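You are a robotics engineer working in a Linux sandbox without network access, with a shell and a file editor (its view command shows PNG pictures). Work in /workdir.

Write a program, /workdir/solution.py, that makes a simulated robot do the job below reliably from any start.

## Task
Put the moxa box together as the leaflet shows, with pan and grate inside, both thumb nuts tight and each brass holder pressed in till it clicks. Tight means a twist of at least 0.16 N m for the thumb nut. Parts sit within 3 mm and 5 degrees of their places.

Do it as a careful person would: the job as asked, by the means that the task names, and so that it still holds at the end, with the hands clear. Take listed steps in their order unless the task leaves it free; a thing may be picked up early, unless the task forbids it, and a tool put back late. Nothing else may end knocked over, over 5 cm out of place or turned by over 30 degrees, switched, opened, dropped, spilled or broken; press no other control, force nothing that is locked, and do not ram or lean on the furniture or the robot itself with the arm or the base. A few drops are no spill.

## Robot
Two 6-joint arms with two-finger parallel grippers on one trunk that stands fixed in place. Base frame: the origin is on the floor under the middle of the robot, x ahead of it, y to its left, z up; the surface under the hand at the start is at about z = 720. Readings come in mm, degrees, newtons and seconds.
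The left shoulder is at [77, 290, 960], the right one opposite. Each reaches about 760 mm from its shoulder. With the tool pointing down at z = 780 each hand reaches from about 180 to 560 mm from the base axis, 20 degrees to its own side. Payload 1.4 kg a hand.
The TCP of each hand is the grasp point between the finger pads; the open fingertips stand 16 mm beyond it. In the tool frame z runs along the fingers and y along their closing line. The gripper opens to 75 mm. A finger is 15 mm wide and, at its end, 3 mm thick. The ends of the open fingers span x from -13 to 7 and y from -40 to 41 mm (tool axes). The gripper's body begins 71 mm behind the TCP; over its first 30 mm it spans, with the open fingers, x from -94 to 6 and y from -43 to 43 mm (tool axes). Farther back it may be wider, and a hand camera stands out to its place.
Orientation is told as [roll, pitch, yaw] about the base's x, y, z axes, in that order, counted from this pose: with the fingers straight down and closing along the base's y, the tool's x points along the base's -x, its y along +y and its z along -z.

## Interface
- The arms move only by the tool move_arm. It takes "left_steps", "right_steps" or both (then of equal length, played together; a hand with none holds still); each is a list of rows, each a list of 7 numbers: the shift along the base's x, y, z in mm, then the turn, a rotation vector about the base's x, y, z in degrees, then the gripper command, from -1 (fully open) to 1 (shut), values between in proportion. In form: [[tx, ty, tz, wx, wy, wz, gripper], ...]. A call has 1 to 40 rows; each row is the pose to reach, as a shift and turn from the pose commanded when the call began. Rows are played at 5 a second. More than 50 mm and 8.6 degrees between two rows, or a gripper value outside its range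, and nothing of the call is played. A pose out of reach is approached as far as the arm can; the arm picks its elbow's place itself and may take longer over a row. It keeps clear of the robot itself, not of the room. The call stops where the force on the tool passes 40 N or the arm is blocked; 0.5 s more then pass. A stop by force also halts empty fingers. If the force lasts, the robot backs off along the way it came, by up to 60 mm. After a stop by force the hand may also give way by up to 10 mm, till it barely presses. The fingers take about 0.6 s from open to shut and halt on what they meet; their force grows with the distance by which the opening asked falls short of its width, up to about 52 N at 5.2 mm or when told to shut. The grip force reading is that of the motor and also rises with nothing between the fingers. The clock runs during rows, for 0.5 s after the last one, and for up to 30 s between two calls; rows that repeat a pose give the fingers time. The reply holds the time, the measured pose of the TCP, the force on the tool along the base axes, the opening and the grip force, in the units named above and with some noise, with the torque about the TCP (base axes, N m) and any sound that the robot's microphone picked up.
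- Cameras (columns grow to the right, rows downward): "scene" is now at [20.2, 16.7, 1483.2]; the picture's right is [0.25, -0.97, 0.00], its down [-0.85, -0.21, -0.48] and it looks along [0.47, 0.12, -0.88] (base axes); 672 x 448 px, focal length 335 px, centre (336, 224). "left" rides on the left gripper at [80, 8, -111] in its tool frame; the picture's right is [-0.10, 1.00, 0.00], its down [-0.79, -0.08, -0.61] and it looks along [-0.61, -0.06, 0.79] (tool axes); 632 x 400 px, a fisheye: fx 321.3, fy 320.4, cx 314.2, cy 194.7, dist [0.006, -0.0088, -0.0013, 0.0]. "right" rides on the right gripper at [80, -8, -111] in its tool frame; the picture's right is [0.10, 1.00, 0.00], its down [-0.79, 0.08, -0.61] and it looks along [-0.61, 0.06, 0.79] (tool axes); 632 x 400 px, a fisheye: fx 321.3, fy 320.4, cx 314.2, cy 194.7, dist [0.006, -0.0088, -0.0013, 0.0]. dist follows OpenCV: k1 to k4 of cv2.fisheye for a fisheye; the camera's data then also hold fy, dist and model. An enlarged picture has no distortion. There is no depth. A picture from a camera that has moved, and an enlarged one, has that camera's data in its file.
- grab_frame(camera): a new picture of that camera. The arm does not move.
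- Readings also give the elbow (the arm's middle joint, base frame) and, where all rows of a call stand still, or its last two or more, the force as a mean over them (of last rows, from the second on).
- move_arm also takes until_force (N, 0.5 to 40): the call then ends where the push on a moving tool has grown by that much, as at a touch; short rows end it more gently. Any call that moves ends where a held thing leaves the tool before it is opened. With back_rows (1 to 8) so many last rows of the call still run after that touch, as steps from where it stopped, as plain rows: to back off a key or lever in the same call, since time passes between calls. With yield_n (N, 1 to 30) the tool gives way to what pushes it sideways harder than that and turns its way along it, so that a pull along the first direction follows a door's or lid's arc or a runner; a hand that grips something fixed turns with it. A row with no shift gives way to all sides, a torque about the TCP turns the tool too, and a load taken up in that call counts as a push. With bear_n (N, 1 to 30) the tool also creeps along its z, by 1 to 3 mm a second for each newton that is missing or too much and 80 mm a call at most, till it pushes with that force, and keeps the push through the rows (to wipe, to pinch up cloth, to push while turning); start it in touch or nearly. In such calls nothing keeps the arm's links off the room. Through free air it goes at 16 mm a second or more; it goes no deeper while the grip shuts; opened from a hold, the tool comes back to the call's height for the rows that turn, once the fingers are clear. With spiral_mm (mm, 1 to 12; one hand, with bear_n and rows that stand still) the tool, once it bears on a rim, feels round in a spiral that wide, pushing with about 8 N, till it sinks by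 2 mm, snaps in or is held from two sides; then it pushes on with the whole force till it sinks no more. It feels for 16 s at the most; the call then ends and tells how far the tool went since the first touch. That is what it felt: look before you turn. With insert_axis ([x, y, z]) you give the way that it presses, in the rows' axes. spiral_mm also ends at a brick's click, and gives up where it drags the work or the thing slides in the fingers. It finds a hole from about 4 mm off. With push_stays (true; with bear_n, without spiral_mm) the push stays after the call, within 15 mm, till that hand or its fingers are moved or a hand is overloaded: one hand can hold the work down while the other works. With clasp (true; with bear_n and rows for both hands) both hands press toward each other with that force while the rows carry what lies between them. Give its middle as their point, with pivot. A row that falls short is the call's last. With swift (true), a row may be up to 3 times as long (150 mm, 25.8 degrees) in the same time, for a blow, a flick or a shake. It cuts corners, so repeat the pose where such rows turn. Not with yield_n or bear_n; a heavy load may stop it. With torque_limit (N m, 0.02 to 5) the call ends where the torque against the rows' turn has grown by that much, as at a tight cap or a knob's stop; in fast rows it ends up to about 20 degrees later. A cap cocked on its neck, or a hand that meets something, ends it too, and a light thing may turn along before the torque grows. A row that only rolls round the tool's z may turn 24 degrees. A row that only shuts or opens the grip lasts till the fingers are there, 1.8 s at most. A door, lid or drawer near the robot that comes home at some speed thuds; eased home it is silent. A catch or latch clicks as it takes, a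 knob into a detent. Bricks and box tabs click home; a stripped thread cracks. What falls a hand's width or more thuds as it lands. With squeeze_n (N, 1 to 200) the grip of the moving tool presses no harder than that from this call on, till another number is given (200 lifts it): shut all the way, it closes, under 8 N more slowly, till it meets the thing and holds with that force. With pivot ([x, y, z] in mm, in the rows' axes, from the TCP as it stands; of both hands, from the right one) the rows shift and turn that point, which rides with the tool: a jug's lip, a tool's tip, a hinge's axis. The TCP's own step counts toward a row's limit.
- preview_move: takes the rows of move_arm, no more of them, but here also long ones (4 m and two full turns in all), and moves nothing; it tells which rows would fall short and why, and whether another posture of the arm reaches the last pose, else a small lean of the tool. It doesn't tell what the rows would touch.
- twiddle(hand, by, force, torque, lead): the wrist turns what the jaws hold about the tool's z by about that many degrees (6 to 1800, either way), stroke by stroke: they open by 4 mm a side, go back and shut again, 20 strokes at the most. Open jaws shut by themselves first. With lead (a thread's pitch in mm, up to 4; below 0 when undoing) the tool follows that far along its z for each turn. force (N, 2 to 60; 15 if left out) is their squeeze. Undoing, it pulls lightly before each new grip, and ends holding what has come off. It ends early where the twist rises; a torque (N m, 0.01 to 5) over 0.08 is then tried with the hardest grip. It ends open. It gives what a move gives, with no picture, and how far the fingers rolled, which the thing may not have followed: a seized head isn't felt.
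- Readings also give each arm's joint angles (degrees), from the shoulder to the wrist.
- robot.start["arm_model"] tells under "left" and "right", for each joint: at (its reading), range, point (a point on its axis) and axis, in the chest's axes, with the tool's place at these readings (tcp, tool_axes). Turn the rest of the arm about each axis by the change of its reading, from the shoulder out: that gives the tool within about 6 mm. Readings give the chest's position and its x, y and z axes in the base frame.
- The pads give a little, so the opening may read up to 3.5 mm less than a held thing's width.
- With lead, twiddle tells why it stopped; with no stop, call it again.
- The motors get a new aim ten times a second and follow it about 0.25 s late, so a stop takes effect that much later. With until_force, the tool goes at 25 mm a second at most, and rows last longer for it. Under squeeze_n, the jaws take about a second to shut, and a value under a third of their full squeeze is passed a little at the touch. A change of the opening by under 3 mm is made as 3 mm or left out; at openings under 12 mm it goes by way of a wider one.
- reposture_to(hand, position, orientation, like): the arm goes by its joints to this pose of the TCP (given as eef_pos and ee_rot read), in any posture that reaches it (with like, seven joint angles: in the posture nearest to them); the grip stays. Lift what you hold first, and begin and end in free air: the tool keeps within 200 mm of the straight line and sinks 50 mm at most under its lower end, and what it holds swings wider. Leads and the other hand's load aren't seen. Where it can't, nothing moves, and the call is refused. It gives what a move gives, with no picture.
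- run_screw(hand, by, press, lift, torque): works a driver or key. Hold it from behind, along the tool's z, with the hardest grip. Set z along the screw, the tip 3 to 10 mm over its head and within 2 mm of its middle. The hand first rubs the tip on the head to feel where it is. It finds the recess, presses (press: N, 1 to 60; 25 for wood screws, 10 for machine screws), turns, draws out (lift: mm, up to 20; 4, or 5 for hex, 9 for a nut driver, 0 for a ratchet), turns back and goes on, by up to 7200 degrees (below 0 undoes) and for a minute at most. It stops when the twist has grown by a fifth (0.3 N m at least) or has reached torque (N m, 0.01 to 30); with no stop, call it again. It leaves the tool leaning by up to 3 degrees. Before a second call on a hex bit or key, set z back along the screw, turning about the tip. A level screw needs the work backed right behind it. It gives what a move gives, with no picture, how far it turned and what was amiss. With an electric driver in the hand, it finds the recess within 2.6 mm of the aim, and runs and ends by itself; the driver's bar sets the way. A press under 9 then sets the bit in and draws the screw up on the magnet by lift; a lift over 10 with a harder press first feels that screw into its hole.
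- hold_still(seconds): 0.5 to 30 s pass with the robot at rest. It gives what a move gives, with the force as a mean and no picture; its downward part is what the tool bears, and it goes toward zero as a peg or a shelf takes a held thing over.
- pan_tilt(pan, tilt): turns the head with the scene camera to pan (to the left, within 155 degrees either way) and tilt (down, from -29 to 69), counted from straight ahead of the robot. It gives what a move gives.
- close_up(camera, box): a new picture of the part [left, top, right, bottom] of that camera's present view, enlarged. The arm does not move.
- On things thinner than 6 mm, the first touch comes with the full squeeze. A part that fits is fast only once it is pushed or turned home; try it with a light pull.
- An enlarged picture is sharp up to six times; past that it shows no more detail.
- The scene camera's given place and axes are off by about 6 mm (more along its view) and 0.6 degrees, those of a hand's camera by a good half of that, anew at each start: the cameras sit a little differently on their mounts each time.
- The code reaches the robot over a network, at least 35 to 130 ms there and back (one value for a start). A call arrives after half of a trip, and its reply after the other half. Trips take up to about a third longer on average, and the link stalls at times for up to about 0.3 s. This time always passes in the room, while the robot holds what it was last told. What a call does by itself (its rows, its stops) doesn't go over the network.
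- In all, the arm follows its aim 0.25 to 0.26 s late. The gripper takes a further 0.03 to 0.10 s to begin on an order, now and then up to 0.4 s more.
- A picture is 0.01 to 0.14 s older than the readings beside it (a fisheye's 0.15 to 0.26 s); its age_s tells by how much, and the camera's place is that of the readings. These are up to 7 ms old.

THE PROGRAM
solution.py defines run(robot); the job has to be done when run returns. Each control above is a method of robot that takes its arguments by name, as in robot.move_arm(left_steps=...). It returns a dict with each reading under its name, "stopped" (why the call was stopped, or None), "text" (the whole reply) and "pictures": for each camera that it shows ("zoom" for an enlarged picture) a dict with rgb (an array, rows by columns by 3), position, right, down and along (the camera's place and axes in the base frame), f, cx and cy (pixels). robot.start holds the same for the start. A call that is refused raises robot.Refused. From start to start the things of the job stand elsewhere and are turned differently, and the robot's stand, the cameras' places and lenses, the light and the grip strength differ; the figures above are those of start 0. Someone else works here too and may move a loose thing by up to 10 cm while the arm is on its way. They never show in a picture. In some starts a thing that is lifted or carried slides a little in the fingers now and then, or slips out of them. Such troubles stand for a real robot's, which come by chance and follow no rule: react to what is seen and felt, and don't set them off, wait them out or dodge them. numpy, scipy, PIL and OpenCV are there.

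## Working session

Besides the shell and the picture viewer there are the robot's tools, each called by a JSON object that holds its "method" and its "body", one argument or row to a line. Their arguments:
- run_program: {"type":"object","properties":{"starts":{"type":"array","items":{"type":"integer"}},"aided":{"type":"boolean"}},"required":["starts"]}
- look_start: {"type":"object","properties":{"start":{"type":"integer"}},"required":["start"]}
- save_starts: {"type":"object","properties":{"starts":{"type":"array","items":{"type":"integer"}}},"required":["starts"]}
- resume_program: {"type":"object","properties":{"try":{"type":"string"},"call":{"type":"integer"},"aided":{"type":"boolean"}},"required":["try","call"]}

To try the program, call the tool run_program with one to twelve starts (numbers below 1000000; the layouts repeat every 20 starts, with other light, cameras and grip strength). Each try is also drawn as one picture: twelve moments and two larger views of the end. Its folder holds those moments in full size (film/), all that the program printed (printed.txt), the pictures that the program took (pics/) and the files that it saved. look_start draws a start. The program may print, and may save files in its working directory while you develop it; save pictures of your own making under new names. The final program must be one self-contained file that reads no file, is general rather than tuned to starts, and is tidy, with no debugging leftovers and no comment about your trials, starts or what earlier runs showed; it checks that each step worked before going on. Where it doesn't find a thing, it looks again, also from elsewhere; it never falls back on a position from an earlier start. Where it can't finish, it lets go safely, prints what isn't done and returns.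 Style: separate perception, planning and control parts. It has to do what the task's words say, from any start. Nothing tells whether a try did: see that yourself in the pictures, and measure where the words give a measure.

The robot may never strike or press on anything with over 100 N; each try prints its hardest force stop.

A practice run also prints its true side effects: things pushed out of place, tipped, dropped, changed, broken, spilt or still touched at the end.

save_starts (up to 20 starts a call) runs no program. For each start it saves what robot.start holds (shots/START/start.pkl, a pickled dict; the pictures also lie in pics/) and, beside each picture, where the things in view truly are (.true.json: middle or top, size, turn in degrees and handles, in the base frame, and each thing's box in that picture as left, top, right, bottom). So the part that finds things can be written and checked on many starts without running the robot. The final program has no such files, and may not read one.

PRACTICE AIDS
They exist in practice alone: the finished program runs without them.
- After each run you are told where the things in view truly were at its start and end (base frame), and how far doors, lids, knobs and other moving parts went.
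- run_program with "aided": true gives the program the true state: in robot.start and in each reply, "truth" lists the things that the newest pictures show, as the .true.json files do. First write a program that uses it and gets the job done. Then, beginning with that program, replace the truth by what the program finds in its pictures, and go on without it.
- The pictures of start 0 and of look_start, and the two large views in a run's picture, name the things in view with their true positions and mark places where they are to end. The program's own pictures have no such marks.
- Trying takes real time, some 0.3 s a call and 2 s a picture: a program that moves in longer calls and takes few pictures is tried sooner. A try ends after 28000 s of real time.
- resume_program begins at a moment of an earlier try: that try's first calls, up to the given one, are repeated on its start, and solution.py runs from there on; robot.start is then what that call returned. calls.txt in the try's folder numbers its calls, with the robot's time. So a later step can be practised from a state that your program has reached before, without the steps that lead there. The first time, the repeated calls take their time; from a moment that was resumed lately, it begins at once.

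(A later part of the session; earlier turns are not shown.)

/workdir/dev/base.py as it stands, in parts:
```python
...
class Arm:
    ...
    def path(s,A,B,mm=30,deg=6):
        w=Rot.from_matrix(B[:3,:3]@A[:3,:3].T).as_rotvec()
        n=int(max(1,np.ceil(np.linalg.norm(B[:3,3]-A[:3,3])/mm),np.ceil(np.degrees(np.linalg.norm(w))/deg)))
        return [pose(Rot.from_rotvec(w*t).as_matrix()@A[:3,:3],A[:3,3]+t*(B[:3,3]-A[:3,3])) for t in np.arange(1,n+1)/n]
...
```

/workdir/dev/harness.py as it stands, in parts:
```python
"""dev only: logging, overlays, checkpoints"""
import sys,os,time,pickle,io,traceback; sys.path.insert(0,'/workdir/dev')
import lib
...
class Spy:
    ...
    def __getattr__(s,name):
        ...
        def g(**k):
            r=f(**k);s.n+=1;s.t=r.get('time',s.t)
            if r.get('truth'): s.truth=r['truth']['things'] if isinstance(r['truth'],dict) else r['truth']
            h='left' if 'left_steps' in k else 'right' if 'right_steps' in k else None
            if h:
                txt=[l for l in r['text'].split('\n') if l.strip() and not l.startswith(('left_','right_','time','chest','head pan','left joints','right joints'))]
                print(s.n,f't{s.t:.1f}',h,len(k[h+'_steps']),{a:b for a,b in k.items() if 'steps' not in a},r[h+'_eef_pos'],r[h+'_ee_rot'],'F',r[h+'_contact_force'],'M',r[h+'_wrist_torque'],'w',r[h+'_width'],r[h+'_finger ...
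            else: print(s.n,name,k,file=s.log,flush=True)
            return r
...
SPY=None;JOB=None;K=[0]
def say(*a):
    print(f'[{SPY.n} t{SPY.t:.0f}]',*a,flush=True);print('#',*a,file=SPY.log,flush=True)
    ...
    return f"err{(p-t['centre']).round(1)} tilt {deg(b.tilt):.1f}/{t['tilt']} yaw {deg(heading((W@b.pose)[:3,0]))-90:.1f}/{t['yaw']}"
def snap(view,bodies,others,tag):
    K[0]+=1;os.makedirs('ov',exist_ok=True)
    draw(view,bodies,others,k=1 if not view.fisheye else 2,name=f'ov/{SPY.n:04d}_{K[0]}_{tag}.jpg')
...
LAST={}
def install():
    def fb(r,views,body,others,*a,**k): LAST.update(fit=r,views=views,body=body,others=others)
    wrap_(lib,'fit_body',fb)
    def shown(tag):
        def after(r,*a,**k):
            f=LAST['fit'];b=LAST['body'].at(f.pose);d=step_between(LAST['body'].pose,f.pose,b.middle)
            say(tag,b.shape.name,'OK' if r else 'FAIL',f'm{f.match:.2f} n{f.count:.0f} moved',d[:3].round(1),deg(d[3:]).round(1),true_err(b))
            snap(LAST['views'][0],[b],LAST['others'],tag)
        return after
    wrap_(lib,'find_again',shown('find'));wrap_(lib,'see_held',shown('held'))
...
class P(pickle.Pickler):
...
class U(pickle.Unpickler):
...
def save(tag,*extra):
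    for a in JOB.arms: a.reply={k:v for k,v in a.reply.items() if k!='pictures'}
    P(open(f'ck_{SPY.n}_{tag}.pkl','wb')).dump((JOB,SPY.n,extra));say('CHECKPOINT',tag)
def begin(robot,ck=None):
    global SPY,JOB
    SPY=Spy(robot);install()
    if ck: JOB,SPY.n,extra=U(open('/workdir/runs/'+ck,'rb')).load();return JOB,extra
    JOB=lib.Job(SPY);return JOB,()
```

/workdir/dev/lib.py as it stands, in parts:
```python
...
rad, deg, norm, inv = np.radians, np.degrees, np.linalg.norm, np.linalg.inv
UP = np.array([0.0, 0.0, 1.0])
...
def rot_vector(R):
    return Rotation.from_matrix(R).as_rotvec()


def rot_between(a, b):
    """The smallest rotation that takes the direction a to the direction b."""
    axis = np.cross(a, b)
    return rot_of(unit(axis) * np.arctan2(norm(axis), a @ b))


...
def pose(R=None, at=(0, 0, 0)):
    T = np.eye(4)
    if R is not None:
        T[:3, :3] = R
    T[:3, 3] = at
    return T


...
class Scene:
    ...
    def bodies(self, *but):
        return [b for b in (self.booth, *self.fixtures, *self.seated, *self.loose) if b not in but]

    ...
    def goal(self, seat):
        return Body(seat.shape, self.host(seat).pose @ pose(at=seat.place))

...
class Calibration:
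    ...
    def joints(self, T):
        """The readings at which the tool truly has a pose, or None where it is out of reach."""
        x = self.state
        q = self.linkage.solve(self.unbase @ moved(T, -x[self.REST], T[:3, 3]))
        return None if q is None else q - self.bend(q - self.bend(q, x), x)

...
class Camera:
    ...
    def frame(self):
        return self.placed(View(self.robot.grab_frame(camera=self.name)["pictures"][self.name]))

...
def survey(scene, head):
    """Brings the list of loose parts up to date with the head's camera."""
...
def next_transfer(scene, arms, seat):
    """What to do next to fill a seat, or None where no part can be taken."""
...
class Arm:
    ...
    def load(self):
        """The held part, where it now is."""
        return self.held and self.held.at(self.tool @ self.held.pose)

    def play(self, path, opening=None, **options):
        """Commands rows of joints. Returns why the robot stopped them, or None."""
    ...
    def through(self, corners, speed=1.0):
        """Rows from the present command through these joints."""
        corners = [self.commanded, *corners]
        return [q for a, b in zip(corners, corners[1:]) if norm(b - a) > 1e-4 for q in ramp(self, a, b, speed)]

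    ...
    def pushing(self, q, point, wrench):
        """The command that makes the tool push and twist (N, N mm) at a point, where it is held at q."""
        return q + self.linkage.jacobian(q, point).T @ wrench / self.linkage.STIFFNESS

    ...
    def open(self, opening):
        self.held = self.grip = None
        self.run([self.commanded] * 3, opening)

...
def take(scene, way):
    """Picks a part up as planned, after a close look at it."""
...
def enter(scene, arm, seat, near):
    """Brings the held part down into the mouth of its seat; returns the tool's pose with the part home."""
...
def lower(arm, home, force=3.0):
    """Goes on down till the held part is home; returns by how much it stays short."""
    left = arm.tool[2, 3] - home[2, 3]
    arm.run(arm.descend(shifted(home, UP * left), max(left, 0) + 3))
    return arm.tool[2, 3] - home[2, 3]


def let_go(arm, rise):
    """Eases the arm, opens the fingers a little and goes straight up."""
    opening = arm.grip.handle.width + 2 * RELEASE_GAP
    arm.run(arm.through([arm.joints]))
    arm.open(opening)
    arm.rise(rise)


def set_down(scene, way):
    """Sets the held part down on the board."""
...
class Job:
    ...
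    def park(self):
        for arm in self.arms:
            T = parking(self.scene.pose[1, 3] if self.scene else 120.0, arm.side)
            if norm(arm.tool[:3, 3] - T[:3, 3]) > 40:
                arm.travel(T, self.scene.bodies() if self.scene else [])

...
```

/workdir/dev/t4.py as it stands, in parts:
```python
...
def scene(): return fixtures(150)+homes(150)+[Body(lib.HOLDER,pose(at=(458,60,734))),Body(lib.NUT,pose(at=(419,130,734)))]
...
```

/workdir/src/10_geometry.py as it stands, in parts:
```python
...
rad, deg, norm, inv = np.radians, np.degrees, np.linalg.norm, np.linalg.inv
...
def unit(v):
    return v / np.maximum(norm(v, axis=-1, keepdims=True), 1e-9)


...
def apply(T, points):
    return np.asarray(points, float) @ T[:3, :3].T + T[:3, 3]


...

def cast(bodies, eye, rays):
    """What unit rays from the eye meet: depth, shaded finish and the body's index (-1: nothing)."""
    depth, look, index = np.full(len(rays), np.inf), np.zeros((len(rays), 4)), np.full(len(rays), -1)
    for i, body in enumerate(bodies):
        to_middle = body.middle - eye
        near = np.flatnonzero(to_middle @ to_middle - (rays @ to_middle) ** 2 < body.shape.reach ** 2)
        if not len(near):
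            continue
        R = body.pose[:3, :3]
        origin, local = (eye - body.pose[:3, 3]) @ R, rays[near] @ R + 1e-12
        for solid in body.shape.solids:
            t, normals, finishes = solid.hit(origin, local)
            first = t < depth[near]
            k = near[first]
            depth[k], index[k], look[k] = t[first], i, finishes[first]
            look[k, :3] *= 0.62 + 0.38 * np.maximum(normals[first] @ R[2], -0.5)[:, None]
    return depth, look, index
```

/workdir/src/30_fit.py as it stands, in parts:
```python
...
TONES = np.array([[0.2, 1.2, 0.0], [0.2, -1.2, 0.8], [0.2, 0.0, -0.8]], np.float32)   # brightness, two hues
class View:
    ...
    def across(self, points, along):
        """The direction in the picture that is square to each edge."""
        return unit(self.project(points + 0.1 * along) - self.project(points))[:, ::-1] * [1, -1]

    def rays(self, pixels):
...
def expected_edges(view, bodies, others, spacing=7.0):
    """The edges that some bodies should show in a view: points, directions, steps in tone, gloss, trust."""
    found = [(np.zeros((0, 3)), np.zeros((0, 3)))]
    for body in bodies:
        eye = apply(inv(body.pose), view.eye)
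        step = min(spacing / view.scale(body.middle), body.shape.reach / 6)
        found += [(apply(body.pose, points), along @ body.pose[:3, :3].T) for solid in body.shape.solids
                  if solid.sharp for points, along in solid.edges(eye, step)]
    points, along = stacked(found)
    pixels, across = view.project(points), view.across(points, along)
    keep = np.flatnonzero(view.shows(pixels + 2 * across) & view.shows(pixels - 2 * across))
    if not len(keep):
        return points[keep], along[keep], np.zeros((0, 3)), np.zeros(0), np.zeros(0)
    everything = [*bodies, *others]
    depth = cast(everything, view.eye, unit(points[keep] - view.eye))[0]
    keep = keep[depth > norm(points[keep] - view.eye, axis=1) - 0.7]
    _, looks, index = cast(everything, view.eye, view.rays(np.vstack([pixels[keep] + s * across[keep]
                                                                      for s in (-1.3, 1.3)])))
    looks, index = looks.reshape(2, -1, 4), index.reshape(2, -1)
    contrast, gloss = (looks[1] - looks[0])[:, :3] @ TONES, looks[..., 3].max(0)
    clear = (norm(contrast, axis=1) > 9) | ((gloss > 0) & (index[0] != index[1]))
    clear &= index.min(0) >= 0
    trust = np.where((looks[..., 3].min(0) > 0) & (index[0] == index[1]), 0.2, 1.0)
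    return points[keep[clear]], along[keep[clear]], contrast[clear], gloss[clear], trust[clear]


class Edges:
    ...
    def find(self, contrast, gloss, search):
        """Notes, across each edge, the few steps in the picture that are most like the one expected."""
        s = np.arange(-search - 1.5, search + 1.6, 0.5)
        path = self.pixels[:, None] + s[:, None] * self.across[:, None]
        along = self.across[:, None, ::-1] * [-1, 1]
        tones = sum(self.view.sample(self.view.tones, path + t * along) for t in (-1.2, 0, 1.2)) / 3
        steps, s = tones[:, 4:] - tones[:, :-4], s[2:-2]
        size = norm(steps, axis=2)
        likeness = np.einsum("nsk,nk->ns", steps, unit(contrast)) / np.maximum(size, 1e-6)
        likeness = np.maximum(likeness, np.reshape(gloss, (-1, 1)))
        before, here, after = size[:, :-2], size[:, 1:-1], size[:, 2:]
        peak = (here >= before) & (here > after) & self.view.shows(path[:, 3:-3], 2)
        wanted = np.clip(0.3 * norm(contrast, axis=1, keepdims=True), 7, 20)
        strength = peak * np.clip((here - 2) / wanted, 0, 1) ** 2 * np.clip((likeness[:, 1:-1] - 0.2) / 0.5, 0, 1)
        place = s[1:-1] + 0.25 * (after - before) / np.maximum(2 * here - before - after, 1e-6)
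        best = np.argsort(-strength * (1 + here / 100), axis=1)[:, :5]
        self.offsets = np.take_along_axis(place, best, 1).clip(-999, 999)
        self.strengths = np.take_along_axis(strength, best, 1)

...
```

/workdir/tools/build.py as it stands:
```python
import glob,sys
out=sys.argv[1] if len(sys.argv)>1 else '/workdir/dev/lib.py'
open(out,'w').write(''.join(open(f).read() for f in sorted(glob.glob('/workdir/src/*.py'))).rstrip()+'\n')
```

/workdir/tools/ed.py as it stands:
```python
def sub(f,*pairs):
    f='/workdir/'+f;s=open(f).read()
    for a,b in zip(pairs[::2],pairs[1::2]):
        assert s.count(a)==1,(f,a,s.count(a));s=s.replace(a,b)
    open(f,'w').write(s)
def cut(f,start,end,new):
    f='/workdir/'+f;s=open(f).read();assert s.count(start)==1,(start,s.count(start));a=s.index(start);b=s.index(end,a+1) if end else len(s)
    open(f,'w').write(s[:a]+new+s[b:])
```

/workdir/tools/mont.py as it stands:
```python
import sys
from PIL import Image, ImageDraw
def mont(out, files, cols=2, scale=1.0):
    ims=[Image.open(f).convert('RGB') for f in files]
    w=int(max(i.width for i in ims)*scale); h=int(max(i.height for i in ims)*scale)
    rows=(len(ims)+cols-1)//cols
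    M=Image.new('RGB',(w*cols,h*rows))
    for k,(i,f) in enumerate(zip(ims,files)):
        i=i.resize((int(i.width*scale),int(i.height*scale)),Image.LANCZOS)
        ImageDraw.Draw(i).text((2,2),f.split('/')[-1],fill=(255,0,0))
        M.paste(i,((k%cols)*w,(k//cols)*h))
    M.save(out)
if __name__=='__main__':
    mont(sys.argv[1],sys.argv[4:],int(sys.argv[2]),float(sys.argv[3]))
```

```bash
cd /workdir && cut -c1-150 runs/017*/printed.txt; grep -v '^#' runs/017*/calls.log | grep -i -E 'sound|crack|click|left the|slid' | cut -c1-300 | head
```

```text
[138 t194] down [1.2 0.9 5.6] az 49.6 [ 3.3 -0.2  2.6] [ 0.18  0.38 -0.  ] 23.2 50.9 [(819.0, -26.0, 0)]
[142 t198] released [-0.9  1.3  2.6] az 51.7 [-4.5  0.9 -0.7] [-0.   -0.07 -0.01] 34.2 0.0 [(819.0, -26.0, 0)]
[145 t205] turned [ 0.1 -0.5 -0.3] az -77.9 [-0.1  0.   1.2] [0.04 0.09 0.  ] 23.8 14.6 [(819.0, -154.0, 0)]
[149 t216] turned [ 0.  -0.2  1.1] az -78.2 [0.1 0.4 3.4] [-0.01  0.03  0.03] 24.1 10.5 [(818.0, 77.0, 0)]
[153 t227] turned [-0.2  0.8  1.1] az -77.1 [0.9 0.2 2.6] [0.05 0.05 0.02] 24.1 10.8 [(818.0, -52.0, 0)]
[157 t238] turned [-0.3  1.1 -0.6] az -77.8 [-1.3 -0.3 -0.1] [0.05 0.01 0.04] 24.1 9.6 [(818.0, 176.0, 0)]
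[161 t250] turned [-0.3  0.9  1.7] az -77.0 [-1.5 -0.3  0.8] [-0.03 -0.1   0.05] 24.4 12.7 [(817.0, 47.0, 0)]
[165 t261] turned [ 0.4 -0.5  2.2] az -77.8 [-0.4 -0.5  1.3] [-0.04 -0.05  0.04] 24.6 11.0 [(817.0, -83.0, 0)]
[169 t272] turned [0.3 1.2 2.3] az -77.0 [ 0.2 -0.5  2.3] [ 0.04 -0.03 -0.02] 24.4 13.2 [(816.0, 148.0, 0)]
[173 t284] turned [-0.   1.1 -0.3] az -77.5 [-0.9 -0.6  1.1] [0.01 0.03 0.02] 24.4 9.7 [(816.0, 21.0, 0)]
[177 t295] turned [ 0.1  1.3 -1.7] az -78.5 [-1.   0.5 -0.1] [ 0.04 -0.    0.03] 24.1 14.3 [(816.0, -109.0, 0)]
[181 t306] turned [0.2 1.4 0. ] az -78.0 [ 0.5 -0.8  1.8] [0.04 0.08 0.03] 23.8 10.1 [(815.0, 121.0, 0)]
[185 t318] turned [0.1 0.7 1.4] az -78.0 [-1.   0.   0.6] [ 0.04 -0.04 -0.02] 23.8 9.5 [(815.0, -6.0, 0)]
[189 t329] turned [0.7 0.9 1.8] az -77.6 [0.5 1.2 3.7] [-0.03  0.07 -0.01] 24.4 11.8 [(815.0, -136.0, 0)]
[193 t340] turned [0.6 0.9 1.9] az -77.5 [-1.5  0.8  1.1] [0.02 0.01 0.02] 24.4 11.4 [(814.0, 95.0, 0)]
[197 t352] turned [0.4 0.9 1. ] az -78.1 [-0.5  0.1  2.4] [0.05 0.   0.01] 24.4 13.2 [(814.0, -33.0, 0)]
[201 t363] turned [0.7 1.7 2.8] az -76.9 [ 4.1 -0.3  2.9] [0.05 0.13 0.06] 24.4 9.7 [(814.0, -160.0, 0)]
[205 t375] turned [ 0.3 -0.   3.2] az -78.0 [-1.3 -0.2  2.1] [ 0.05 -0.01 -0.03] 24.1 9.9 [(813.0, 71.0, 0)]
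[209 t386] turned [ 0.5 -0.6  1.2] az -77.7 [-0.6  0.2  0.7] [-0.06  0.04  0.08] 24.4 11.6 [(813.0, -24.0, 0)]
[213 t398] turned [-1.4  7.   0.8] az -77.3 [-0.2  0.9  2.3] [ 0.   -0.02  0.04] 23.5 13.4 [(813.0, -30.0, 0)]
[214 t402] CHECKPOINT clutched
[216 t404] shut [-0.3 -0.4  3.8] az 51.1 [-0.4  0.9  0.5] [-0.14 -0.24 -0.04] 23.5 50.9 [(813.0, -30.0, 0)]
[218 t406] cmd 1.0 [-0.2 -0.4  3.8] az 50.2 [ 0.6 -1.3  1.5] [0.18 0.25 0.01] 23.5 51.4 [(813.0, -30.0, 0)]
[220 t407] cmd 2.0 [-0.2 -0.4  3.9] az 49.8 [ 0.3 -0.3  1.6] [-0.01 -0.07  0.03] 23.5 50.9 [(813.0, -30.0, 0)]
[222 t409] cmd 3.0 [-0.4 -0.2  3.8] az 48.5 [0.9 0.  1. ] [-0.01 -0.08  0.05] 23.5 51.2 [(813.0, -30.0, 0)]
[224 t410] cmd 4.0 [-0.5 -0.5  3.8] az 47.4 [-0.5 -0.6  0.3] [-0.07 -0.13  0.07] 23.2 51.0 [(813.0, -30.0, 0)]
[226 t412] cmd 5.0 [-0.5 -0.7  3.8] az 46.4 [ 0.  -1.1  1.4] [ 0.01 -0.13  0.07] 23.2 50.5 [(813.0, -30.0, 0)]
[228 t413] cmd 6.0 [-0.6 -0.7  3.7] az 46.0 [-1.   0.6  0.1] [-0.08 -0.19  0.11] 23.2 51.0 [(813.0, -30.0, 0)]
[230 t415] cmd 7.0 [-0.5 -0.6  3.8] az 45.4 [ 0.1 -0.1  0.5] [ 0.06 -0.03  0.18] 23.2 51.0 [(813.0, -30.0, 0)]
[232 t416] cmd 8.0 [-0.2  0.   3.7] az 44.0 [-1.4 -0.6 -0.7] [ 0.03 -0.02  0.22] 23.2 51.1 [(813.0, -31.0, 0)]
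[234 t418] cmd 9.0 [-0.1 -0.1  3.7] az 43.3 [-0.8 -0.3  1.1] [ 0.01 -0.07  0.21] 23.2 51.1 [(813.0, -31.0, 0)]
[236 t420] cmd 10.0 [-0.   0.   3.8] az 42.1 [0.8 0.4 0.5] [0.02 0.04 0.21] 23.2 51.5 [(813.0, -32.0, 0)]
[238 t421] cmd 11.0 [-0.2 -0.6  3.7] az 41.6 [-1.4  1.1  0. ] [-0.13 -0.16  0.22] 23.2 50.5 [(813.0, -32.0, 0)]
[240 t423] cmd 12.0 [-0.  -0.   3.7] az 39.6 [ 0.3 -0.5 -0.6] [-0.   -0.05  0.25] 23.2 50.7 [(813.0, -33.0, 0)]
[242 t424] cmd 13.0 [-0.3 -0.6  3.7] az 39.2 [-1.9  0.1 -0.3] [ 0.02 -0.06  0.27] 23.2 50.6 [(813.0, -34.0, 0)]
[244 t426] cmd 16.0 [-0.2 -0.7  3.7] az 37.3 [-0.9  0.7  0.3] [0.05 0.04 0.36] 23.2 50.5 [(813.0, -36.0, 0)]
[246 t427] cmd 24.0 [-0.3 -0.5  3.8] az 28.7 [-1.1 -0.9 -0.2] [ 0.13 -0.05  0.41] 23.2 51.2 [(813.0, -41.0, 0)]
[248 t429] cmd 32.0 [ 0.4 -0.7  3.8] az 20.3 [0.3 0.  1.2] [0.13 0.04 0.43] 23.5 51.1 [(813.0, -45.0, 0)]
[250 t430] cmd 40.0 [ 2.  -0.5  3.7] az 12.6 [ 0.1 -0.2  1.1] [-0.06 -0.04  0.33] 23.5 51.2 [(813.0, -46.0, 0)]
[252 t432] cmd 48.0 [ 2.5 -0.7  3.7] az 4.0 [-1.1  0.  -0.3] [-0.12  0.01  0.33] 23.8 51.7 [(813.0, -46.0, 0)]
[254 t433] cmd 56.0 [ 2.7 -0.7  3.7] az -4.2 [ 0.8 -0.6  0.3] [0.04 0.04 0.3 ] 23.8 51.1 [(813.0, -46.0, 0)]
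[256 t435] cmd 64.0 [ 2.5 -0.8  3.6] az -12.3 [-0.2  0.  -0.3] [-0.01 -0.04  0.29] 23.5 50.5 [(813.0, -46.0, 0)]
[258 t436] cmd 72.0 [ 2.2 -0.9  3.8] az -20.5 [ 0.5 -0.7  0.1] [0.   0.01 0.24] 23.5 50.6 [(813.0, -46.0, 0)]
[260 t438] cmd 80.0 [ 3.  -1.1  4.2] az -28.2 [ 2.4 -1.9  0.1] [-0.01  0.06  0.19] 23.0 51.3 [(813.0, -46.0, 0)]
[262 t440] cmd 88.0 [ 3.  -1.8  3.9] az -33.6 [ 0.4 -0.6  1.1] [-0.01  0.06  0.48] 23.2 51.0 [(813.0, -47.0, 0)]
[264 t441] cmd 96.0 [ 2.2 -1.9  3.8] az -42.6 [-0.3 -0.6  0.5] [-0.02  0.04  0.43] 23.8 51.7 [(813.0, -49.0, 0)]
                                                                                                                                                      
```

```bash
cd /workdir
cat > solution.py <<'E'
import sys; sys.path.insert(0,'/workdir/dev')
import harness as H, lib
from util import *
def run(robot):
    job,_=H.begin(robot,'016_start1/ck_116_lid.pkl');sc=job.scene
    for i,seat in enumerate(sc.seats[5:7]):
        for k in range(4):
            try:
                survey(sc,job.head);way=next_transfer(sc,job.arms,seat);take(sc,way)
                if way.seat: break
                set_down(sc,way);job.park()
            except Mishap as e: H.say(e);job.park()
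        arm=way.arm;goal=sc.goal(seat);s=arm.side
        def rep(tag):
            T=arm.load.pose;p=T[:3,3]-goal.pose[:3,3];F=np.array(arm.reply[s+'_contact_force']);txt=[l for l in arm.reply['text'].split('\n') if 'lick' in l or 'sound' in l]
            arm.camera.frame()
            H.say(tag,p.round(1),deg(rot_vector(rot_between(UP,T[:3,2]))).round(1),F,arm.width,[(t['centre'],t['tilt']) for t in H.SPY.truth if 'holder' in t['name'] and norm(t['centre']-goal.middle)<25],txt,[k for k in arm.reply if not k.startswith(('left','right','chest','head','time','text','pict','truth','stopped'))])
        home=enter(sc,arm,seat,way.drop.tool);rep('entered')
        lower(arm,home);rep('lowered');H.save('lowered',home)
        q=arm.joints
        for F in (3,6,9,12,15,18,21,24,27,30,33):
            st=arm.play(arm.through([arm.pushing(arm.model.joints(home),goal.middle,np.r_[0,0,-F,0,0,0])],0.3));txt=arm.reply['text'];rep(f'F{F} {st}')
            if 'lick' in txt: print(txt[-400:]);break
        arm.run(arm.through([arm.model.joints(home)],0.5));rep('eased')
        let_go(arm,40);seat.part=goal;job.park()
    H.save('holders')
    print(' '*1400)
E
```

```text
(no output)
```

{"method": "resume_program", "body": {
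  "try": "016_start1",
  "call": 116,
  "aided": true
}}

```text
start 1: the program crashed; ended at 216 s after 47 calls; force stops 0; side effects: none; picture: runs/018_start1/film.png
truly, at the start (base frame, mm): ash pan middle [388.0, 340.0, 743.0], turned -90.0 degrees; ember grate middle [393.0, 500.0, 743.0], turned -90.0 degrees; moxa box lid middle [543.0, 400.0, 752.0], turned -90.0 degrees; moxa stick middle [478.0, -55.0, 779.0], turned -90.0 degrees; moxa stick middle [478.0, -118.0, 779.0], turned -90.0 degrees; moxa stick middle [478.0, -181.0, 779.0], turned -90.0 degrees; moxa stick middle [478.0, -244.0, 779.0], turned -90.0 degrees; thumb nut middle [309.0, 262.0, 729.0], turned -103.0 degrees; thumb nut middle [440.0, 154.0, 743.0], turned 19.0 degrees; brass holder middle [297.0, 36.0, 734.0], turned -64.0 degrees; brass holder middle [575.0, 27.0, 750.0], turned -11.0 degrees; brass holder middle [575.0, -164.0, 750.0], turned -95.0 degrees; brass holder middle [343.0, -309.0, 734.0], turned 145.0 degrees; moxa box work board middle [488.0, 150.0, 736.0], turned -90.0 degrees; moxa box middle [568.0, 150.0, 775.0], turned -90.0 degrees
truly, at the end (base frame, mm): ash pan middle [569.0, 150.0, 751.0], turned -90.0 degrees; ember grate middle [569.0, 150.0, 771.0], turned -90.0 degrees; moxa box lid middle [568.0, 150.0, 812.0], turned -90.0 degrees; moxa stick middle [478.0, -55.0, 779.0], turned -90.0 degrees; moxa stick middle [478.0, -118.0, 779.0], turned -90.0 degrees; moxa stick middle [478.0, -181.0, 779.0], turned -90.0 degrees; moxa stick middle [478.0, -244.0, 779.0], turned -90.0 degrees; thumb nut middle [309.0, 262.0, 729.0], turned -103.0 degrees; thumb nut middle [440.0, 154.0, 743.0], turned 19.0 degrees; brass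 holder middle [297.0, 36.0, 734.0], turned -64.0 degrees; brass holder middle [575.0, 27.0, 750.0], turned -11.0 degrees; brass holder middle [575.0, -164.0, 750.0], turned -95.0 degrees; brass holder middle [343.0, -309.0, 734.0], turned 145.0 degrees
[125 t170] pose True rest [-0.1 -0.7  0. ] [0.06 0.19 0.12]
[126 t170] find brass holder FAIL m0.35 n154 moved [-0. -0.  0.] [ 0.  0. -0.] err[ 0.5 -0.8  0.4] tilt 0.1/0 yaw -89.9/-11.0
[126 t170] the brass holder isn't where it was
[137 t183] pose True rest [-0.2 -0.2 -0. ] [0.02 0.22 0.16]
[138 t183] find brass holder FAIL m0.30 n153 moved [-0. -0.  0.] [-0. -0. -0.] err[ 0.6 -0.8  0.4] tilt 0.1/0 yaw -89.9/-11.0
[138 t183] the brass holder isn't where it was
[149 t197] pose True rest [-0.3 -0.1 -0.1] [0.02 0.17 0.15]
[150 t197] find brass holder FAIL m0.32 n153 moved [ 0.1  0.8 -0.6] [-1.  0.  0.] err[ 0.8  0.3 -0.3] tilt 1.1/0 yaw -89.9/-11.0
[150 t197] the brass holder isn't where it was
[161 t210] pose True rest [-0.1 -0.4 -0.1] [0.04 0.17 0.12]
[162 t210] find brass holder FAIL m0.31 n154 moved [-0. -0.  0.] [-0.  0. -0.] err[ 0.5 -0.2  0.4] tilt 0.2/0 yaw -89.9/-11.0
[162 t210] the brass holder isn't where it was
Traceback (most recent call last):
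  File "solution.py", line 18, in run
    home=enter(sc,arm,seat,way.drop.tool);rep('entered')
  File "/workdir/dev/lib.py", line 1795, in enter
    home = aim(scene, arm, seat, near)
  File "/workdir/dev/lib.py", line 1783, in aim
    if arm.grip.handle.flipped:
       ^^^^^^^^^^^^^^^
AttributeError: 'NoneType' object has no attribute 'handle'
```

```bash
cd /workdir && cut -c1-190 runs/018*/printed.txt
```

```text
[125 t170] pose True rest [-0.1 -0.7  0. ] [0.06 0.19 0.12]
[126 t170] find brass holder FAIL m0.35 n154 moved [-0. -0.  0.] [ 0.  0. -0.] err[ 0.5 -0.8  0.4] tilt 0.1/0 yaw -89.9/-11.0
[126 t170] the brass holder isn't where it was
[137 t183] pose True rest [-0.2 -0.2 -0. ] [0.02 0.22 0.16]
[138 t183] find brass holder FAIL m0.30 n153 moved [-0. -0.  0.] [-0. -0. -0.] err[ 0.6 -0.8  0.4] tilt 0.1/0 yaw -89.9/-11.0
[138 t183] the brass holder isn't where it was
[149 t197] pose True rest [-0.3 -0.1 -0.1] [0.02 0.17 0.15]
[150 t197] find brass holder FAIL m0.32 n153 moved [ 0.1  0.8 -0.6] [-1.  0.  0.] err[ 0.8  0.3 -0.3] tilt 1.1/0 yaw -89.9/-11.0
[150 t197] the brass holder isn't where it was
[161 t210] pose True rest [-0.1 -0.4 -0.1] [0.04 0.17 0.12]
[162 t210] find brass holder FAIL m0.31 n154 moved [-0. -0.  0.] [-0.  0. -0.] err[ 0.5 -0.2  0.4] tilt 0.2/0 yaw -89.9/-11.0
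[162 t210] the brass holder isn't where it was
Traceback (most recent call last):
  File "solution.py", line 18, in run
    home=enter(sc,arm,seat,way.drop.tool);rep('entered')
  File "/workdir/dev/lib.py", line 1795, in enter
    home = aim(scene, arm, seat, near)
  File "/workdir/dev/lib.py", line 1783, in aim
    if arm.grip.handle.flipped:
       ^^^^^^^^^^^^^^^
AttributeError: 'NoneType' object has no attribute 'handle'
```

```bash
cd /workdir && ls runs/018*/ov runs/018*/pics | head -40; python3 tools/mont.py v/a.png 2 1 runs/018_start1/ov/0126_1_find.jpg runs/016_start1/ov/0126_10_find.jpg
```

```text
runs/018_start1/ov:
0126_1_find.jpg
0138_2_find.jpg
0150_3_find.jpg
0162_4_find.jpg

runs/018_start1/pics:
140_scene.json
140_scene.png
141_zoom.json
141_zoom.png
142_zoom.json
142_zoom.png
143_zoom.json
143_zoom.png
144_zoom.json
144_zoom.png
145_zoom.json
145_zoom.png
146_zoom.json
146_zoom.png
148_right.json
148_right.png
149_zoom.json
149_zoom.png
152_scene.json
152_scene.png
153_zoom.json
153_zoom.png
154_zoom.json
154_zoom.png
155_zoom.json
155_zoom.png
156_zoom.json
156_zoom.png
157_zoom.json
157_zoom.png
158_zoom.json
158_zoom.png
159_zoom.json
```

View /workdir/v/a.png

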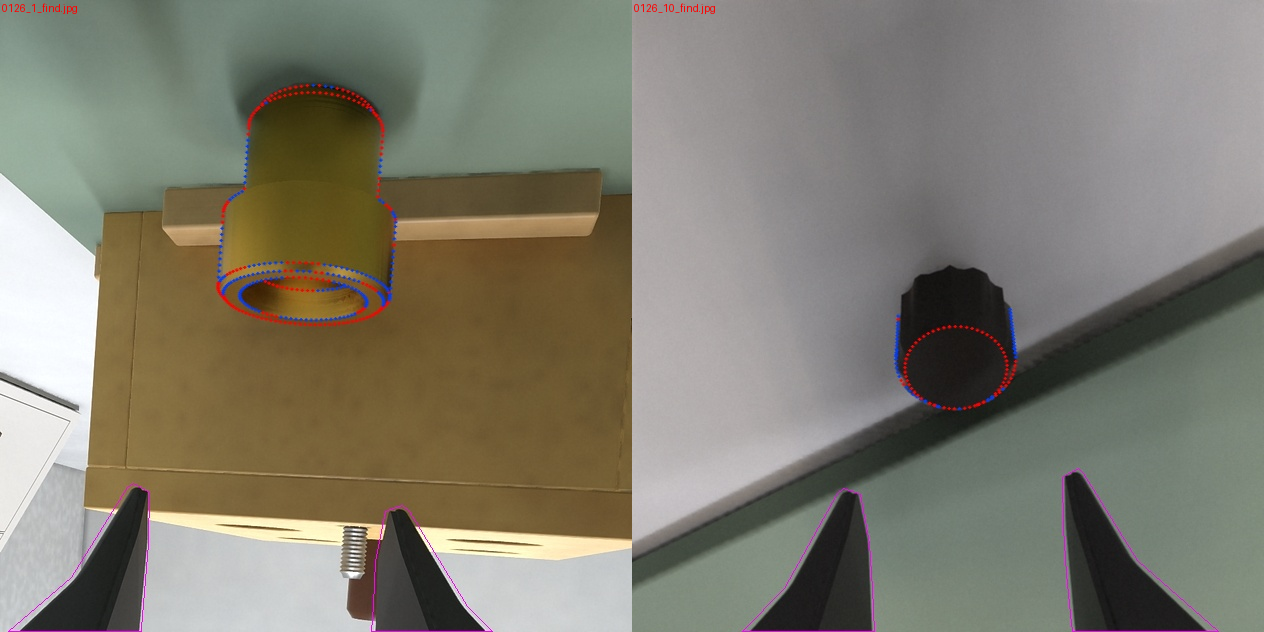

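```bash
cd /workdir && cat dev/u6.py dev/fake.py | cut -c1-260; (cd dev; time python3 u6.py 0 2 4 13 17 18 2>&1 | tail -30 | cut -c1-200)
```

```text
from fake import *
import glob
for f in sorted(glob.glob('runs/009_*/log.pkl')):
    if len(sys.argv)>1 and f.split('start')[1].split('/')[0] not in sys.argv[1:]: continue
    lg=pickle.load(open(f,'rb'));R=Fake(lg);arms=[FakeArm(s,lg['parked']) for s in('left','right')]
    import lib as L_;_i=L_.__dict__.setdefault("_i",L_.identify);ms=[];L_.identify=lambda *a:(lambda r:(ms.append(f"{r[1].shape.name[-3:]}{r[0]:.2f}"),r)[1])(_i(*a))
    t=time.time();head=HeadCamera(R,arms);T=find_board(head.frame());sc=Scene(T);ok=head.learn_pose(sc);t1=time.time()
    survey(sc,head);t2=time.time();n=R.n;survey(sc,head)
    print(f[5:16],ok,(T[:3,3]-[488,lg['y0'],720]).round(1),f'{t1-t:.1f} {t2-t1:.1f} {time.time()-t2:.1f}s',n,R.n-n,len(sc.loose),*compare(sc,lg['truth'],lg['y0'])," ".join(ms),sep=" | ")
from util import *
import base
class FakeArm:
    def __init__(s,side,r):
        s.side=side;s.linkage=Linkage(side);s.set(r)
        s.model=Calibration(s.linkage,pose(np.array([[-0.0975,-0.7872,-0.6089],[0.9952,-0.0771,-0.0596],[0,-0.6119,0.791]]),(81.36,6.99,-110.84)) if side=='left' else pose(np.array([[0.0973,-0.7872,-0.609],[0.9953,0.0769,0.0596],[0,-0.6119,0.791]]),(80.62,-7.2
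        s.model.drawn_mount[:3,:3]=Rotation.from_matrix(s.model.drawn_mount[:3,:3]).as_matrix()
    def set(s,r): s.joints=s.linkage.solve(base.read(r,s.side));s.width=r[s.side+'_width']
    @property
    def tool(s): return s.model.tool(s.joints)
class Fake:
    def __init__(s,lg):
        s.lg=lg;s.n=0;f=lg['frame'];k=672/111;s.k=k
        s.big=cv2.resize(f['rgb'],None,fx=k,fy=k,interpolation=cv2.INTER_CUBIC)
        for b,p in lg['tiles']:
            kk=p['f']/f['f'];M=np.array([[k/kk,0,k*f['cx']-k/kk*p['cx']],[0,k/kk,k*f['cy']-k/kk*p['cy']]])
            cv2.warpAffine(p['rgb'],M,s.big.shape[1::-1],s.big,cv2.INTER_LINEAR,cv2.BORDER_TRANSPARENT)
    def grab_frame(s,camera):
        s.n+=1;return {'pictures':{camera:s.lg['frame'] if camera=='scene' else s.hand[0]}}
    def close_up(s,camera,box):
        s.n+=1
        if camera!='scene': return {'pictures':{'zoom':s.hand[1]}}
        f=dict(s.lg['frame']);z=672/(box[2]-box[0]);a=z/s.k
        src=cv2.GaussianBlur(s.big,(0,0),.4/a) if a<.7 else s.big
        f['rgb']=cv2.warpAffine(src,np.array([[a,0,-z*box[0]+(a-1)/2],[0,a,-z*box[1]+(a-1)/2]]),(672,448))
        f['f']*=z;f['cx']=(f['cx']-box[0])*z;f['cy']=(f['cy']-box[1])*z;f.pop('fy',None)
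        return {'pictures':{'zoom':f}}
def compare(scene,truth,y0,verbose=False):
    W=pose(at=(488,y0,720))@inv(scene.pose);out=[]
    for t in truth:
        c=[b for b in scene.loose+scene.seated if b.shape.name.split()[-1]==t['name'].split()[-1]]
        if t['name'].split()[-1] in('board','box'): continue
        if not c: out.append(f"MISSING {t['name']}");continue
        b=min(c,key=lambda b:norm(apply(W,b.middle)-t['centre']));e=apply(W,b.middle)-t['centre']
        if verbose or norm(e)>2.5 or abs(deg(b.tilt)-t['tilt'])>6: out.append(f"{t['name']} {t['centre']} t{t['tilt']}: {e.round(1)} t{deg(b.tilt):.0f} h{deg(heading(b.axis)):.0f}")
    return out
real	0m0.513s
user	0m0.590s
sys	0m0.078s
```

```bash
cd /workdir && time python3 dev/u6.py 2>&1 | tail -30 | cut -c1-330 > /tmp/base6.txt; cat /tmp/base6.txt
```

```text
009_start0/ | True | [ 3.7 -4.2  0. ] | 0.9 5.7 0.3s | 28 | 7 | 13 | lid0.93 ate0.91 pan0.99 der0.74 der0.55 der0.69 der0.85 der0.06 der0.06 nut0.67 nut0.82
009_start1/ | True | [-10.6  -0.1   0. ] | 0.9 4.8 0.3s | 26 | 7 | 13 | lid0.91 ate0.89 pan0.94 der0.76 der0.72 der0.83 der0.74 nut0.81 nut0.85
009_start11 | True | [-8.1  2.4  0. ] | 0.4 6.3 0.3s | 26 | 7 | 13 | lid0.94 ate0.85 pan1.00 der0.77 der0.64 der0.65 der0.67 der0.36 der0.31 nut0.80 nut0.93
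009_start12 | True | [-19.7  -4.5   0. ] | 0.5 6.2 0.3s | 26 | 7 | 13 | lid0.89 ate0.85 pan0.72 der0.69 der0.64 der0.59 der0.49 der0.33 der0.31 nut0.85 nut0.83
009_start13 | True | [-13.1  -0.2   0. ] | 0.9 6.0 0.3s | 28 | 7 | 13 | lid0.90 ate0.88 pan0.69 der0.74 der0.51 der0.60 der0.73 der0.06 der0.35 nut0.83 nut0.80
009_start14 | True | [-12.1  -4.5   0. ] | 0.4 5.8 0.3s | 24 | 5 | 13 | lid0.99 ate0.91 pan0.80 der0.65 der0.53 der0.68 der0.56 der0.06 der0.35 nut0.92 nut0.90
009_start17 | True | [-5.7  2.5  0. ] | 0.4 5.9 0.3s | 26 | 7 | 13 | lid0.90 ate0.91 pan0.96 der0.75 der0.61 der0.64 der0.80 der0.06 der0.36 nut0.90 nut0.81
009_start18 | True | [  6.  -16.6   0. ] | 0.4 6.0 0.2s | 24 | 5 | 13 | lid0.92 ate0.85 pan1.00 der0.74 der0.69 der0.75 der0.61 der0.34 der0.37 nut0.90 nut0.79
009_start2/ | True | [1.9 3.9 0. ] | 0.4 7.1 0.2s | 28 | 5 | 13 | thumb nut [314.0, 210.0, 734.0] t40: [ 1.4  0.7 -0.1] t106 h86 | lid0.90 ate0.84 pan1.00 der0.66 der0.63 der0.40 der0.48 der0.40 der0.40 nut0.39 nut0.82 nut0.19 nut0.68 nut0.69 nut0.68
009_start3/ | True | [2.6 2.2 0. ] | 0.4 5.6 0.2s | 24 | 5 | 13 | lid0.91 ate0.85 pan0.94 der0.71 der0.65 der0.47 der0.44 der0.39 der0.36 nut0.80 nut0.87
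009_start4/ | True | [-7.3 -7.8  0. ] | 0.5 6.1 2.0s | 26 | 10 | 13 | brass holder [534.0, -243.0, 750.0] t0: [ 5.9 -1.7 -0.9] t74 h126 | lid0.88 ate0.88 pan0.92 der0.67 der0.66 der0.35 der0.62 der0.24 der0.42 nut0.78 nut0.86 der0.35 der0.24 der0.42
009_start6/ | True | [ 8.6 11.8  0. ] | 0.4 5.9 0.2s | 25 | 5 | 13 | lid0.89 ate0.84 pan1.00 der0.59 der0.67 der0.54 der0.34 der0.36 der0.34 nut0.14 nut0.79 nut0.76
real	1m26.498s
user	1m35.979s
sys	0m0.884s
```

```bash
cd /workdir && cat > /tmp/e.py <<'E'
import sys; sys.path.insert(0,'/workdir/tools')
from ed import *
sub('src/10_geometry.py','''def cast(bodies, eye, rays):
    """What unit rays from the eye meet: depth, shaded finish and the body's index (-1: nothing)."""
''','''def cast(bodies, eye, rays, favoured=0):
    """What unit rays from the eye meet: depth, shaded finish and the body's index (-1: nothing).

    The first few bodies may be favoured: they still show where they have sunk a little into the rest.
    """
''','''            first = t < depth[near]
''','''            t = t + 3.0 * (0 < favoured <= i)
            first = t < depth[near]
''')
sub('src/30_fit.py','''unit(points[keep] - view.eye))[0]''','''unit(points[keep] - view.eye), len(bodies))[0]''',
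'''    _, looks, index = cast(everything, view.eye, view.rays(np.vstack([pixels[keep] + s * across[keep]
                                                                      for s in (-1.3, 1.3)])))
''','''    beside = view.rays(np.vstack([pixels[keep] + s * across[keep] for s in (-1.3, 1.3)]))
    _, looks, index = cast(everything, view.eye, beside, len(bodies))
''','''    trust = np.where((looks[..., 3].min(0) > 0) & (index[0] == index[1]), 0.2, 1.0)
''','''    faint = (looks[..., 3].min(0) > 0) | (looks[..., :3].max((0, 2)) < 70) & bodies[0].shape.round
    trust = np.where(faint & (index[0] == index[1]), 0.2, 1.0)
''','''        wanted = np.clip(0.3 * norm(contrast, axis=1, keepdims=True), 7, 20)
''','''        wanted = np.clip(np.minimum(0.3 * norm(contrast, axis=1, keepdims=True), 0.16 * tones[:, 3:-3, 0]), 6, 20)
''')
sub('dev/harness.py','''            snap(LAST['views'][0],[b],LAST['others'],tag)
''','''            snap(LAST['views'][0],[b],LAST['others'],tag);keep(tag,LAST['views'],LAST['body'],LAST['others'],LAST['args'],true_of(b))
''','LAST.update(fit=r,views=views,body=body,others=others)','LAST.update(fit=r,views=views,body=body,others=others,args=a)',
'''def snap(''','''def true_of(b):
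    key=b.shape.name.split()[-1];c=[t for t in SPY.truth if t['name'].split()[-1]==key]
    if not c or not hasattr(JOB,'y0'): return None
    W=JOB.scene.pose@inv(pose(at=(488,JOB.y0,720)));t=min(c,key=lambda t:norm(b.middle-apply(W,t['centre'])));return apply(W,t['centre']),t['tilt']
def keep(tag,views,*rest):
    import copy;os.makedirs('fits',exist_ok=True);vs=[]
    for v in views:
        v=copy.copy(v);v.rgb=cv2.imencode('.png',v.rgb.astype(np.uint8))[1];v.hidden=cv2.imencode('.png',v.hidden)[1];v.tones=None;vs.append(v)
    P(open(f'fits/{SPY.n:04d}_{K[0]}_{tag}.pkl','wb')).dump((vs,*rest))
def unkeep(f):
    vs,*rest=U(open(f,'rb')).load()
    for v in vs: v.rgb=cv2.imdecode(v.rgb,1).astype(np.float32);v.hidden=cv2.imdecode(v.hidden,0);v.tones=cv2.GaussianBlur(v.rgb@TONES,(0,0),0.7)
    return (vs,*rest)
def snap(''')
E
python3 /tmp/e.py && python3 tools/build.py && python3 dev/u6.py 2>&1 | tail -30 | cut -c1-330 | cut -d'|' -f1,2,7-
```

```text
009_start0/ | True | 13 | lid0.98 ate0.94 pan0.99 der0.90 der0.70 der0.72 der0.85 nut0.86 nut0.84
009_start1/ | True | 13 | lid0.99 ate0.92 pan0.93 der0.91 der0.89 der0.83 der0.78 nut0.84 nut0.87
009_start11 | True | 13 | brass holder [335.0, -246.0, 750.0] t0: [ 7.  -6.6 -0.6] t63 h138 | lid0.99 ate0.89 pan1.00 der0.91 der0.82 der0.79 der0.47 der0.34 der0.34 nut0.94 nut0.95
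009_start12 | True | 13 | lid0.99 ate0.92 pan0.72 der0.84 der0.80 der0.70 der0.61 der0.37 der0.35 nut0.92 nut0.91
009_start13 | True | 13 | lid0.99 ate0.92 pan0.73 der0.85 der0.67 der0.70 der0.78 nut0.89 nut0.88
009_start14 | True | 13 | lid0.99 ate0.94 pan0.79 der0.76 der0.65 der0.73 der0.68 der0.06 der0.37 nut0.94 nut0.95
009_start17 | True | 13 | lid0.99 ate0.96 pan0.96 der0.86 der0.79 der0.81 der0.80 nut0.92 nut0.79
009_start18 | True | 13 | lid0.99 ate0.90 pan1.00 der0.87 der0.72 der0.78 der0.66 nut0.94 nut0.93
009_start2/ | True | 13 | lid0.98 ate0.89 pan1.00 der0.77 der0.76 der0.54 der0.56 der0.42 der0.40 nut0.57 nut0.92 nut0.19 nut0.85 nut0.85 nut0.84
009_start3/ | True | 13 | lid0.99 ate0.90 pan0.96 der0.82 der0.77 der0.61 der0.61 der0.41 der0.37 nut0.88 nut0.93
009_start4/ | True | 13 | brass holder [534.0, -243.0, 750.0] t0: [ 5.3 -2.9  3.7] t46 h155 | lid0.98 ate0.94 pan0.92 der0.82 der0.80 der0.40 der0.67 der0.34 der0.25 nut0.86 nut0.89
009_start6/ | True | 13 | lid0.98 ate0.90 pan1.00 der0.71 der0.71 der0.67 der0.45 der0.38 der0.32 nut0.28 nut0.92 nut0.91
```

{"method": "resume_program", "body": {
  "try": "016_start1",
  "call": 116,
  "aided": true
}}

```text
start 1: the program ran to its end; ended at 320 s after 106 calls; force stops 1, the hardest at 40 N; side effects: none; picture: runs/019_start1/film.png
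truly, at the start (base frame, mm): ash pan middle [388.0, 340.0, 743.0], turned -90.0 degrees; ember grate middle [393.0, 500.0, 743.0], turned -90.0 degrees; moxa box lid middle [543.0, 400.0, 752.0], turned -90.0 degrees; moxa stick middle [478.0, -55.0, 779.0], turned -90.0 degrees; moxa stick middle [478.0, -118.0, 779.0], turned -90.0 degrees; moxa stick middle [478.0, -181.0, 779.0], turned -90.0 degrees; moxa stick middle [478.0, -244.0, 779.0], turned -90.0 degrees; thumb nut middle [309.0, 262.0, 729.0], turned -103.0 degrees; thumb nut middle [440.0, 154.0, 743.0], turned 19.0 degrees; brass holder middle [297.0, 36.0, 734.0], turned -64.0 degrees; brass holder middle [575.0, 27.0, 750.0], turned -11.0 degrees; brass holder middle [575.0, -164.0, 750.0], turned -95.0 degrees; brass holder middle [343.0, -309.0, 734.0], turned 145.0 degrees; moxa box work board middle [488.0, 150.0, 736.0], turned -90.0 degrees; moxa box middle [568.0, 150.0, 775.0], turned -90.0 degrees
truly, at the end (base frame, mm): ash pan middle [569.0, 150.0, 751.0], turned -90.0 degrees; ember grate middle [569.0, 150.0, 771.0], turned -90.0 degrees; moxa box lid middle [569.0, 151.0, 812.0], turned -90.0 degrees; moxa stick middle [478.0, -55.0, 779.0], turned -90.0 degrees; moxa stick middle [478.0, -118.0, 779.0], turned -90.0 degrees; moxa stick middle [478.0, -181.0, 779.0], turned -90.0 degrees; moxa stick middle [478.0, -244.0, 779.0], turned -90.0 degrees; thumb nut middle [309.0, 262.0, 729.0], turned -103.0 degrees; thumb nut middle [440.0, 154.0, 743.0], turned 19.0 degrees; brass holder middle [297.0, 36.0, 734.0], turned -64.0 degrees; brass holder middle [602.0, 111.0, 802.0], turned -22.0 degrees; brass holder middle [602.0, 191.0, 802.0], turned -38.0 degrees; brass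 holder middle [343.0, -309.0, 734.0], turned 145.0 degrees
95] F21 None [ -5.6   1.6 -11.3] [0.9 2.  0. ] [ 0.1 -1.  18.3] 27.7 [([602.0, 192.0, 802.0], 0)] [] ['stops so far']
[210 t296] F24 None [ -7.7   3.  -17. ] [1.  2.6 0. ] [ 1.  -0.3 20.8] 27.7 [([602.0, 192.0, 802.0], 0)] [] ['stops so far']
[212 t298] F27 stopped in row 4 (left hand): the arm was blocked; the commanded pose is now the measured one [ 4.  -2.8 -1.7] [-0.1 -1.7  0. ] [-7.8  1.8  8.6] 27.7 [([603.0, 191.0, 802.0], 0)] [] ['stops so far']
[214 t304] F30 stopped in row 23 (left hand): the arm was blocked; the commanded pose is now the measured one [ 3.4 -1.5 -5.8] [0.4 0.9 0. ] [-11.2   2.3  10.7] 27.7 [([604.0, 191.0, 802.0], 1)] [] ['stops so far']
[216 t310] F33 stopped in row 25 (left hand): the force on the tool passed its limit at 40 N (the readings are from after the stop); the commanded pose is now the measured one [ 1.2 -3.1 -6.5] [0.5 1.2 0. ] [-9.9  3.6  8.1] 27.7 [([604.0, 191.0, 803.0], 1)] [] ['stops so far']
[218 t311] eased [ 2.1 -0.8 -4.6] [0.4 1.6 0. ] [ 2.1 -1.1  1.8] 27.7 [([603.0, 191.0, 802.0], 0)] [] ['stops so far']
[222 t320] CHECKPOINT holders
```

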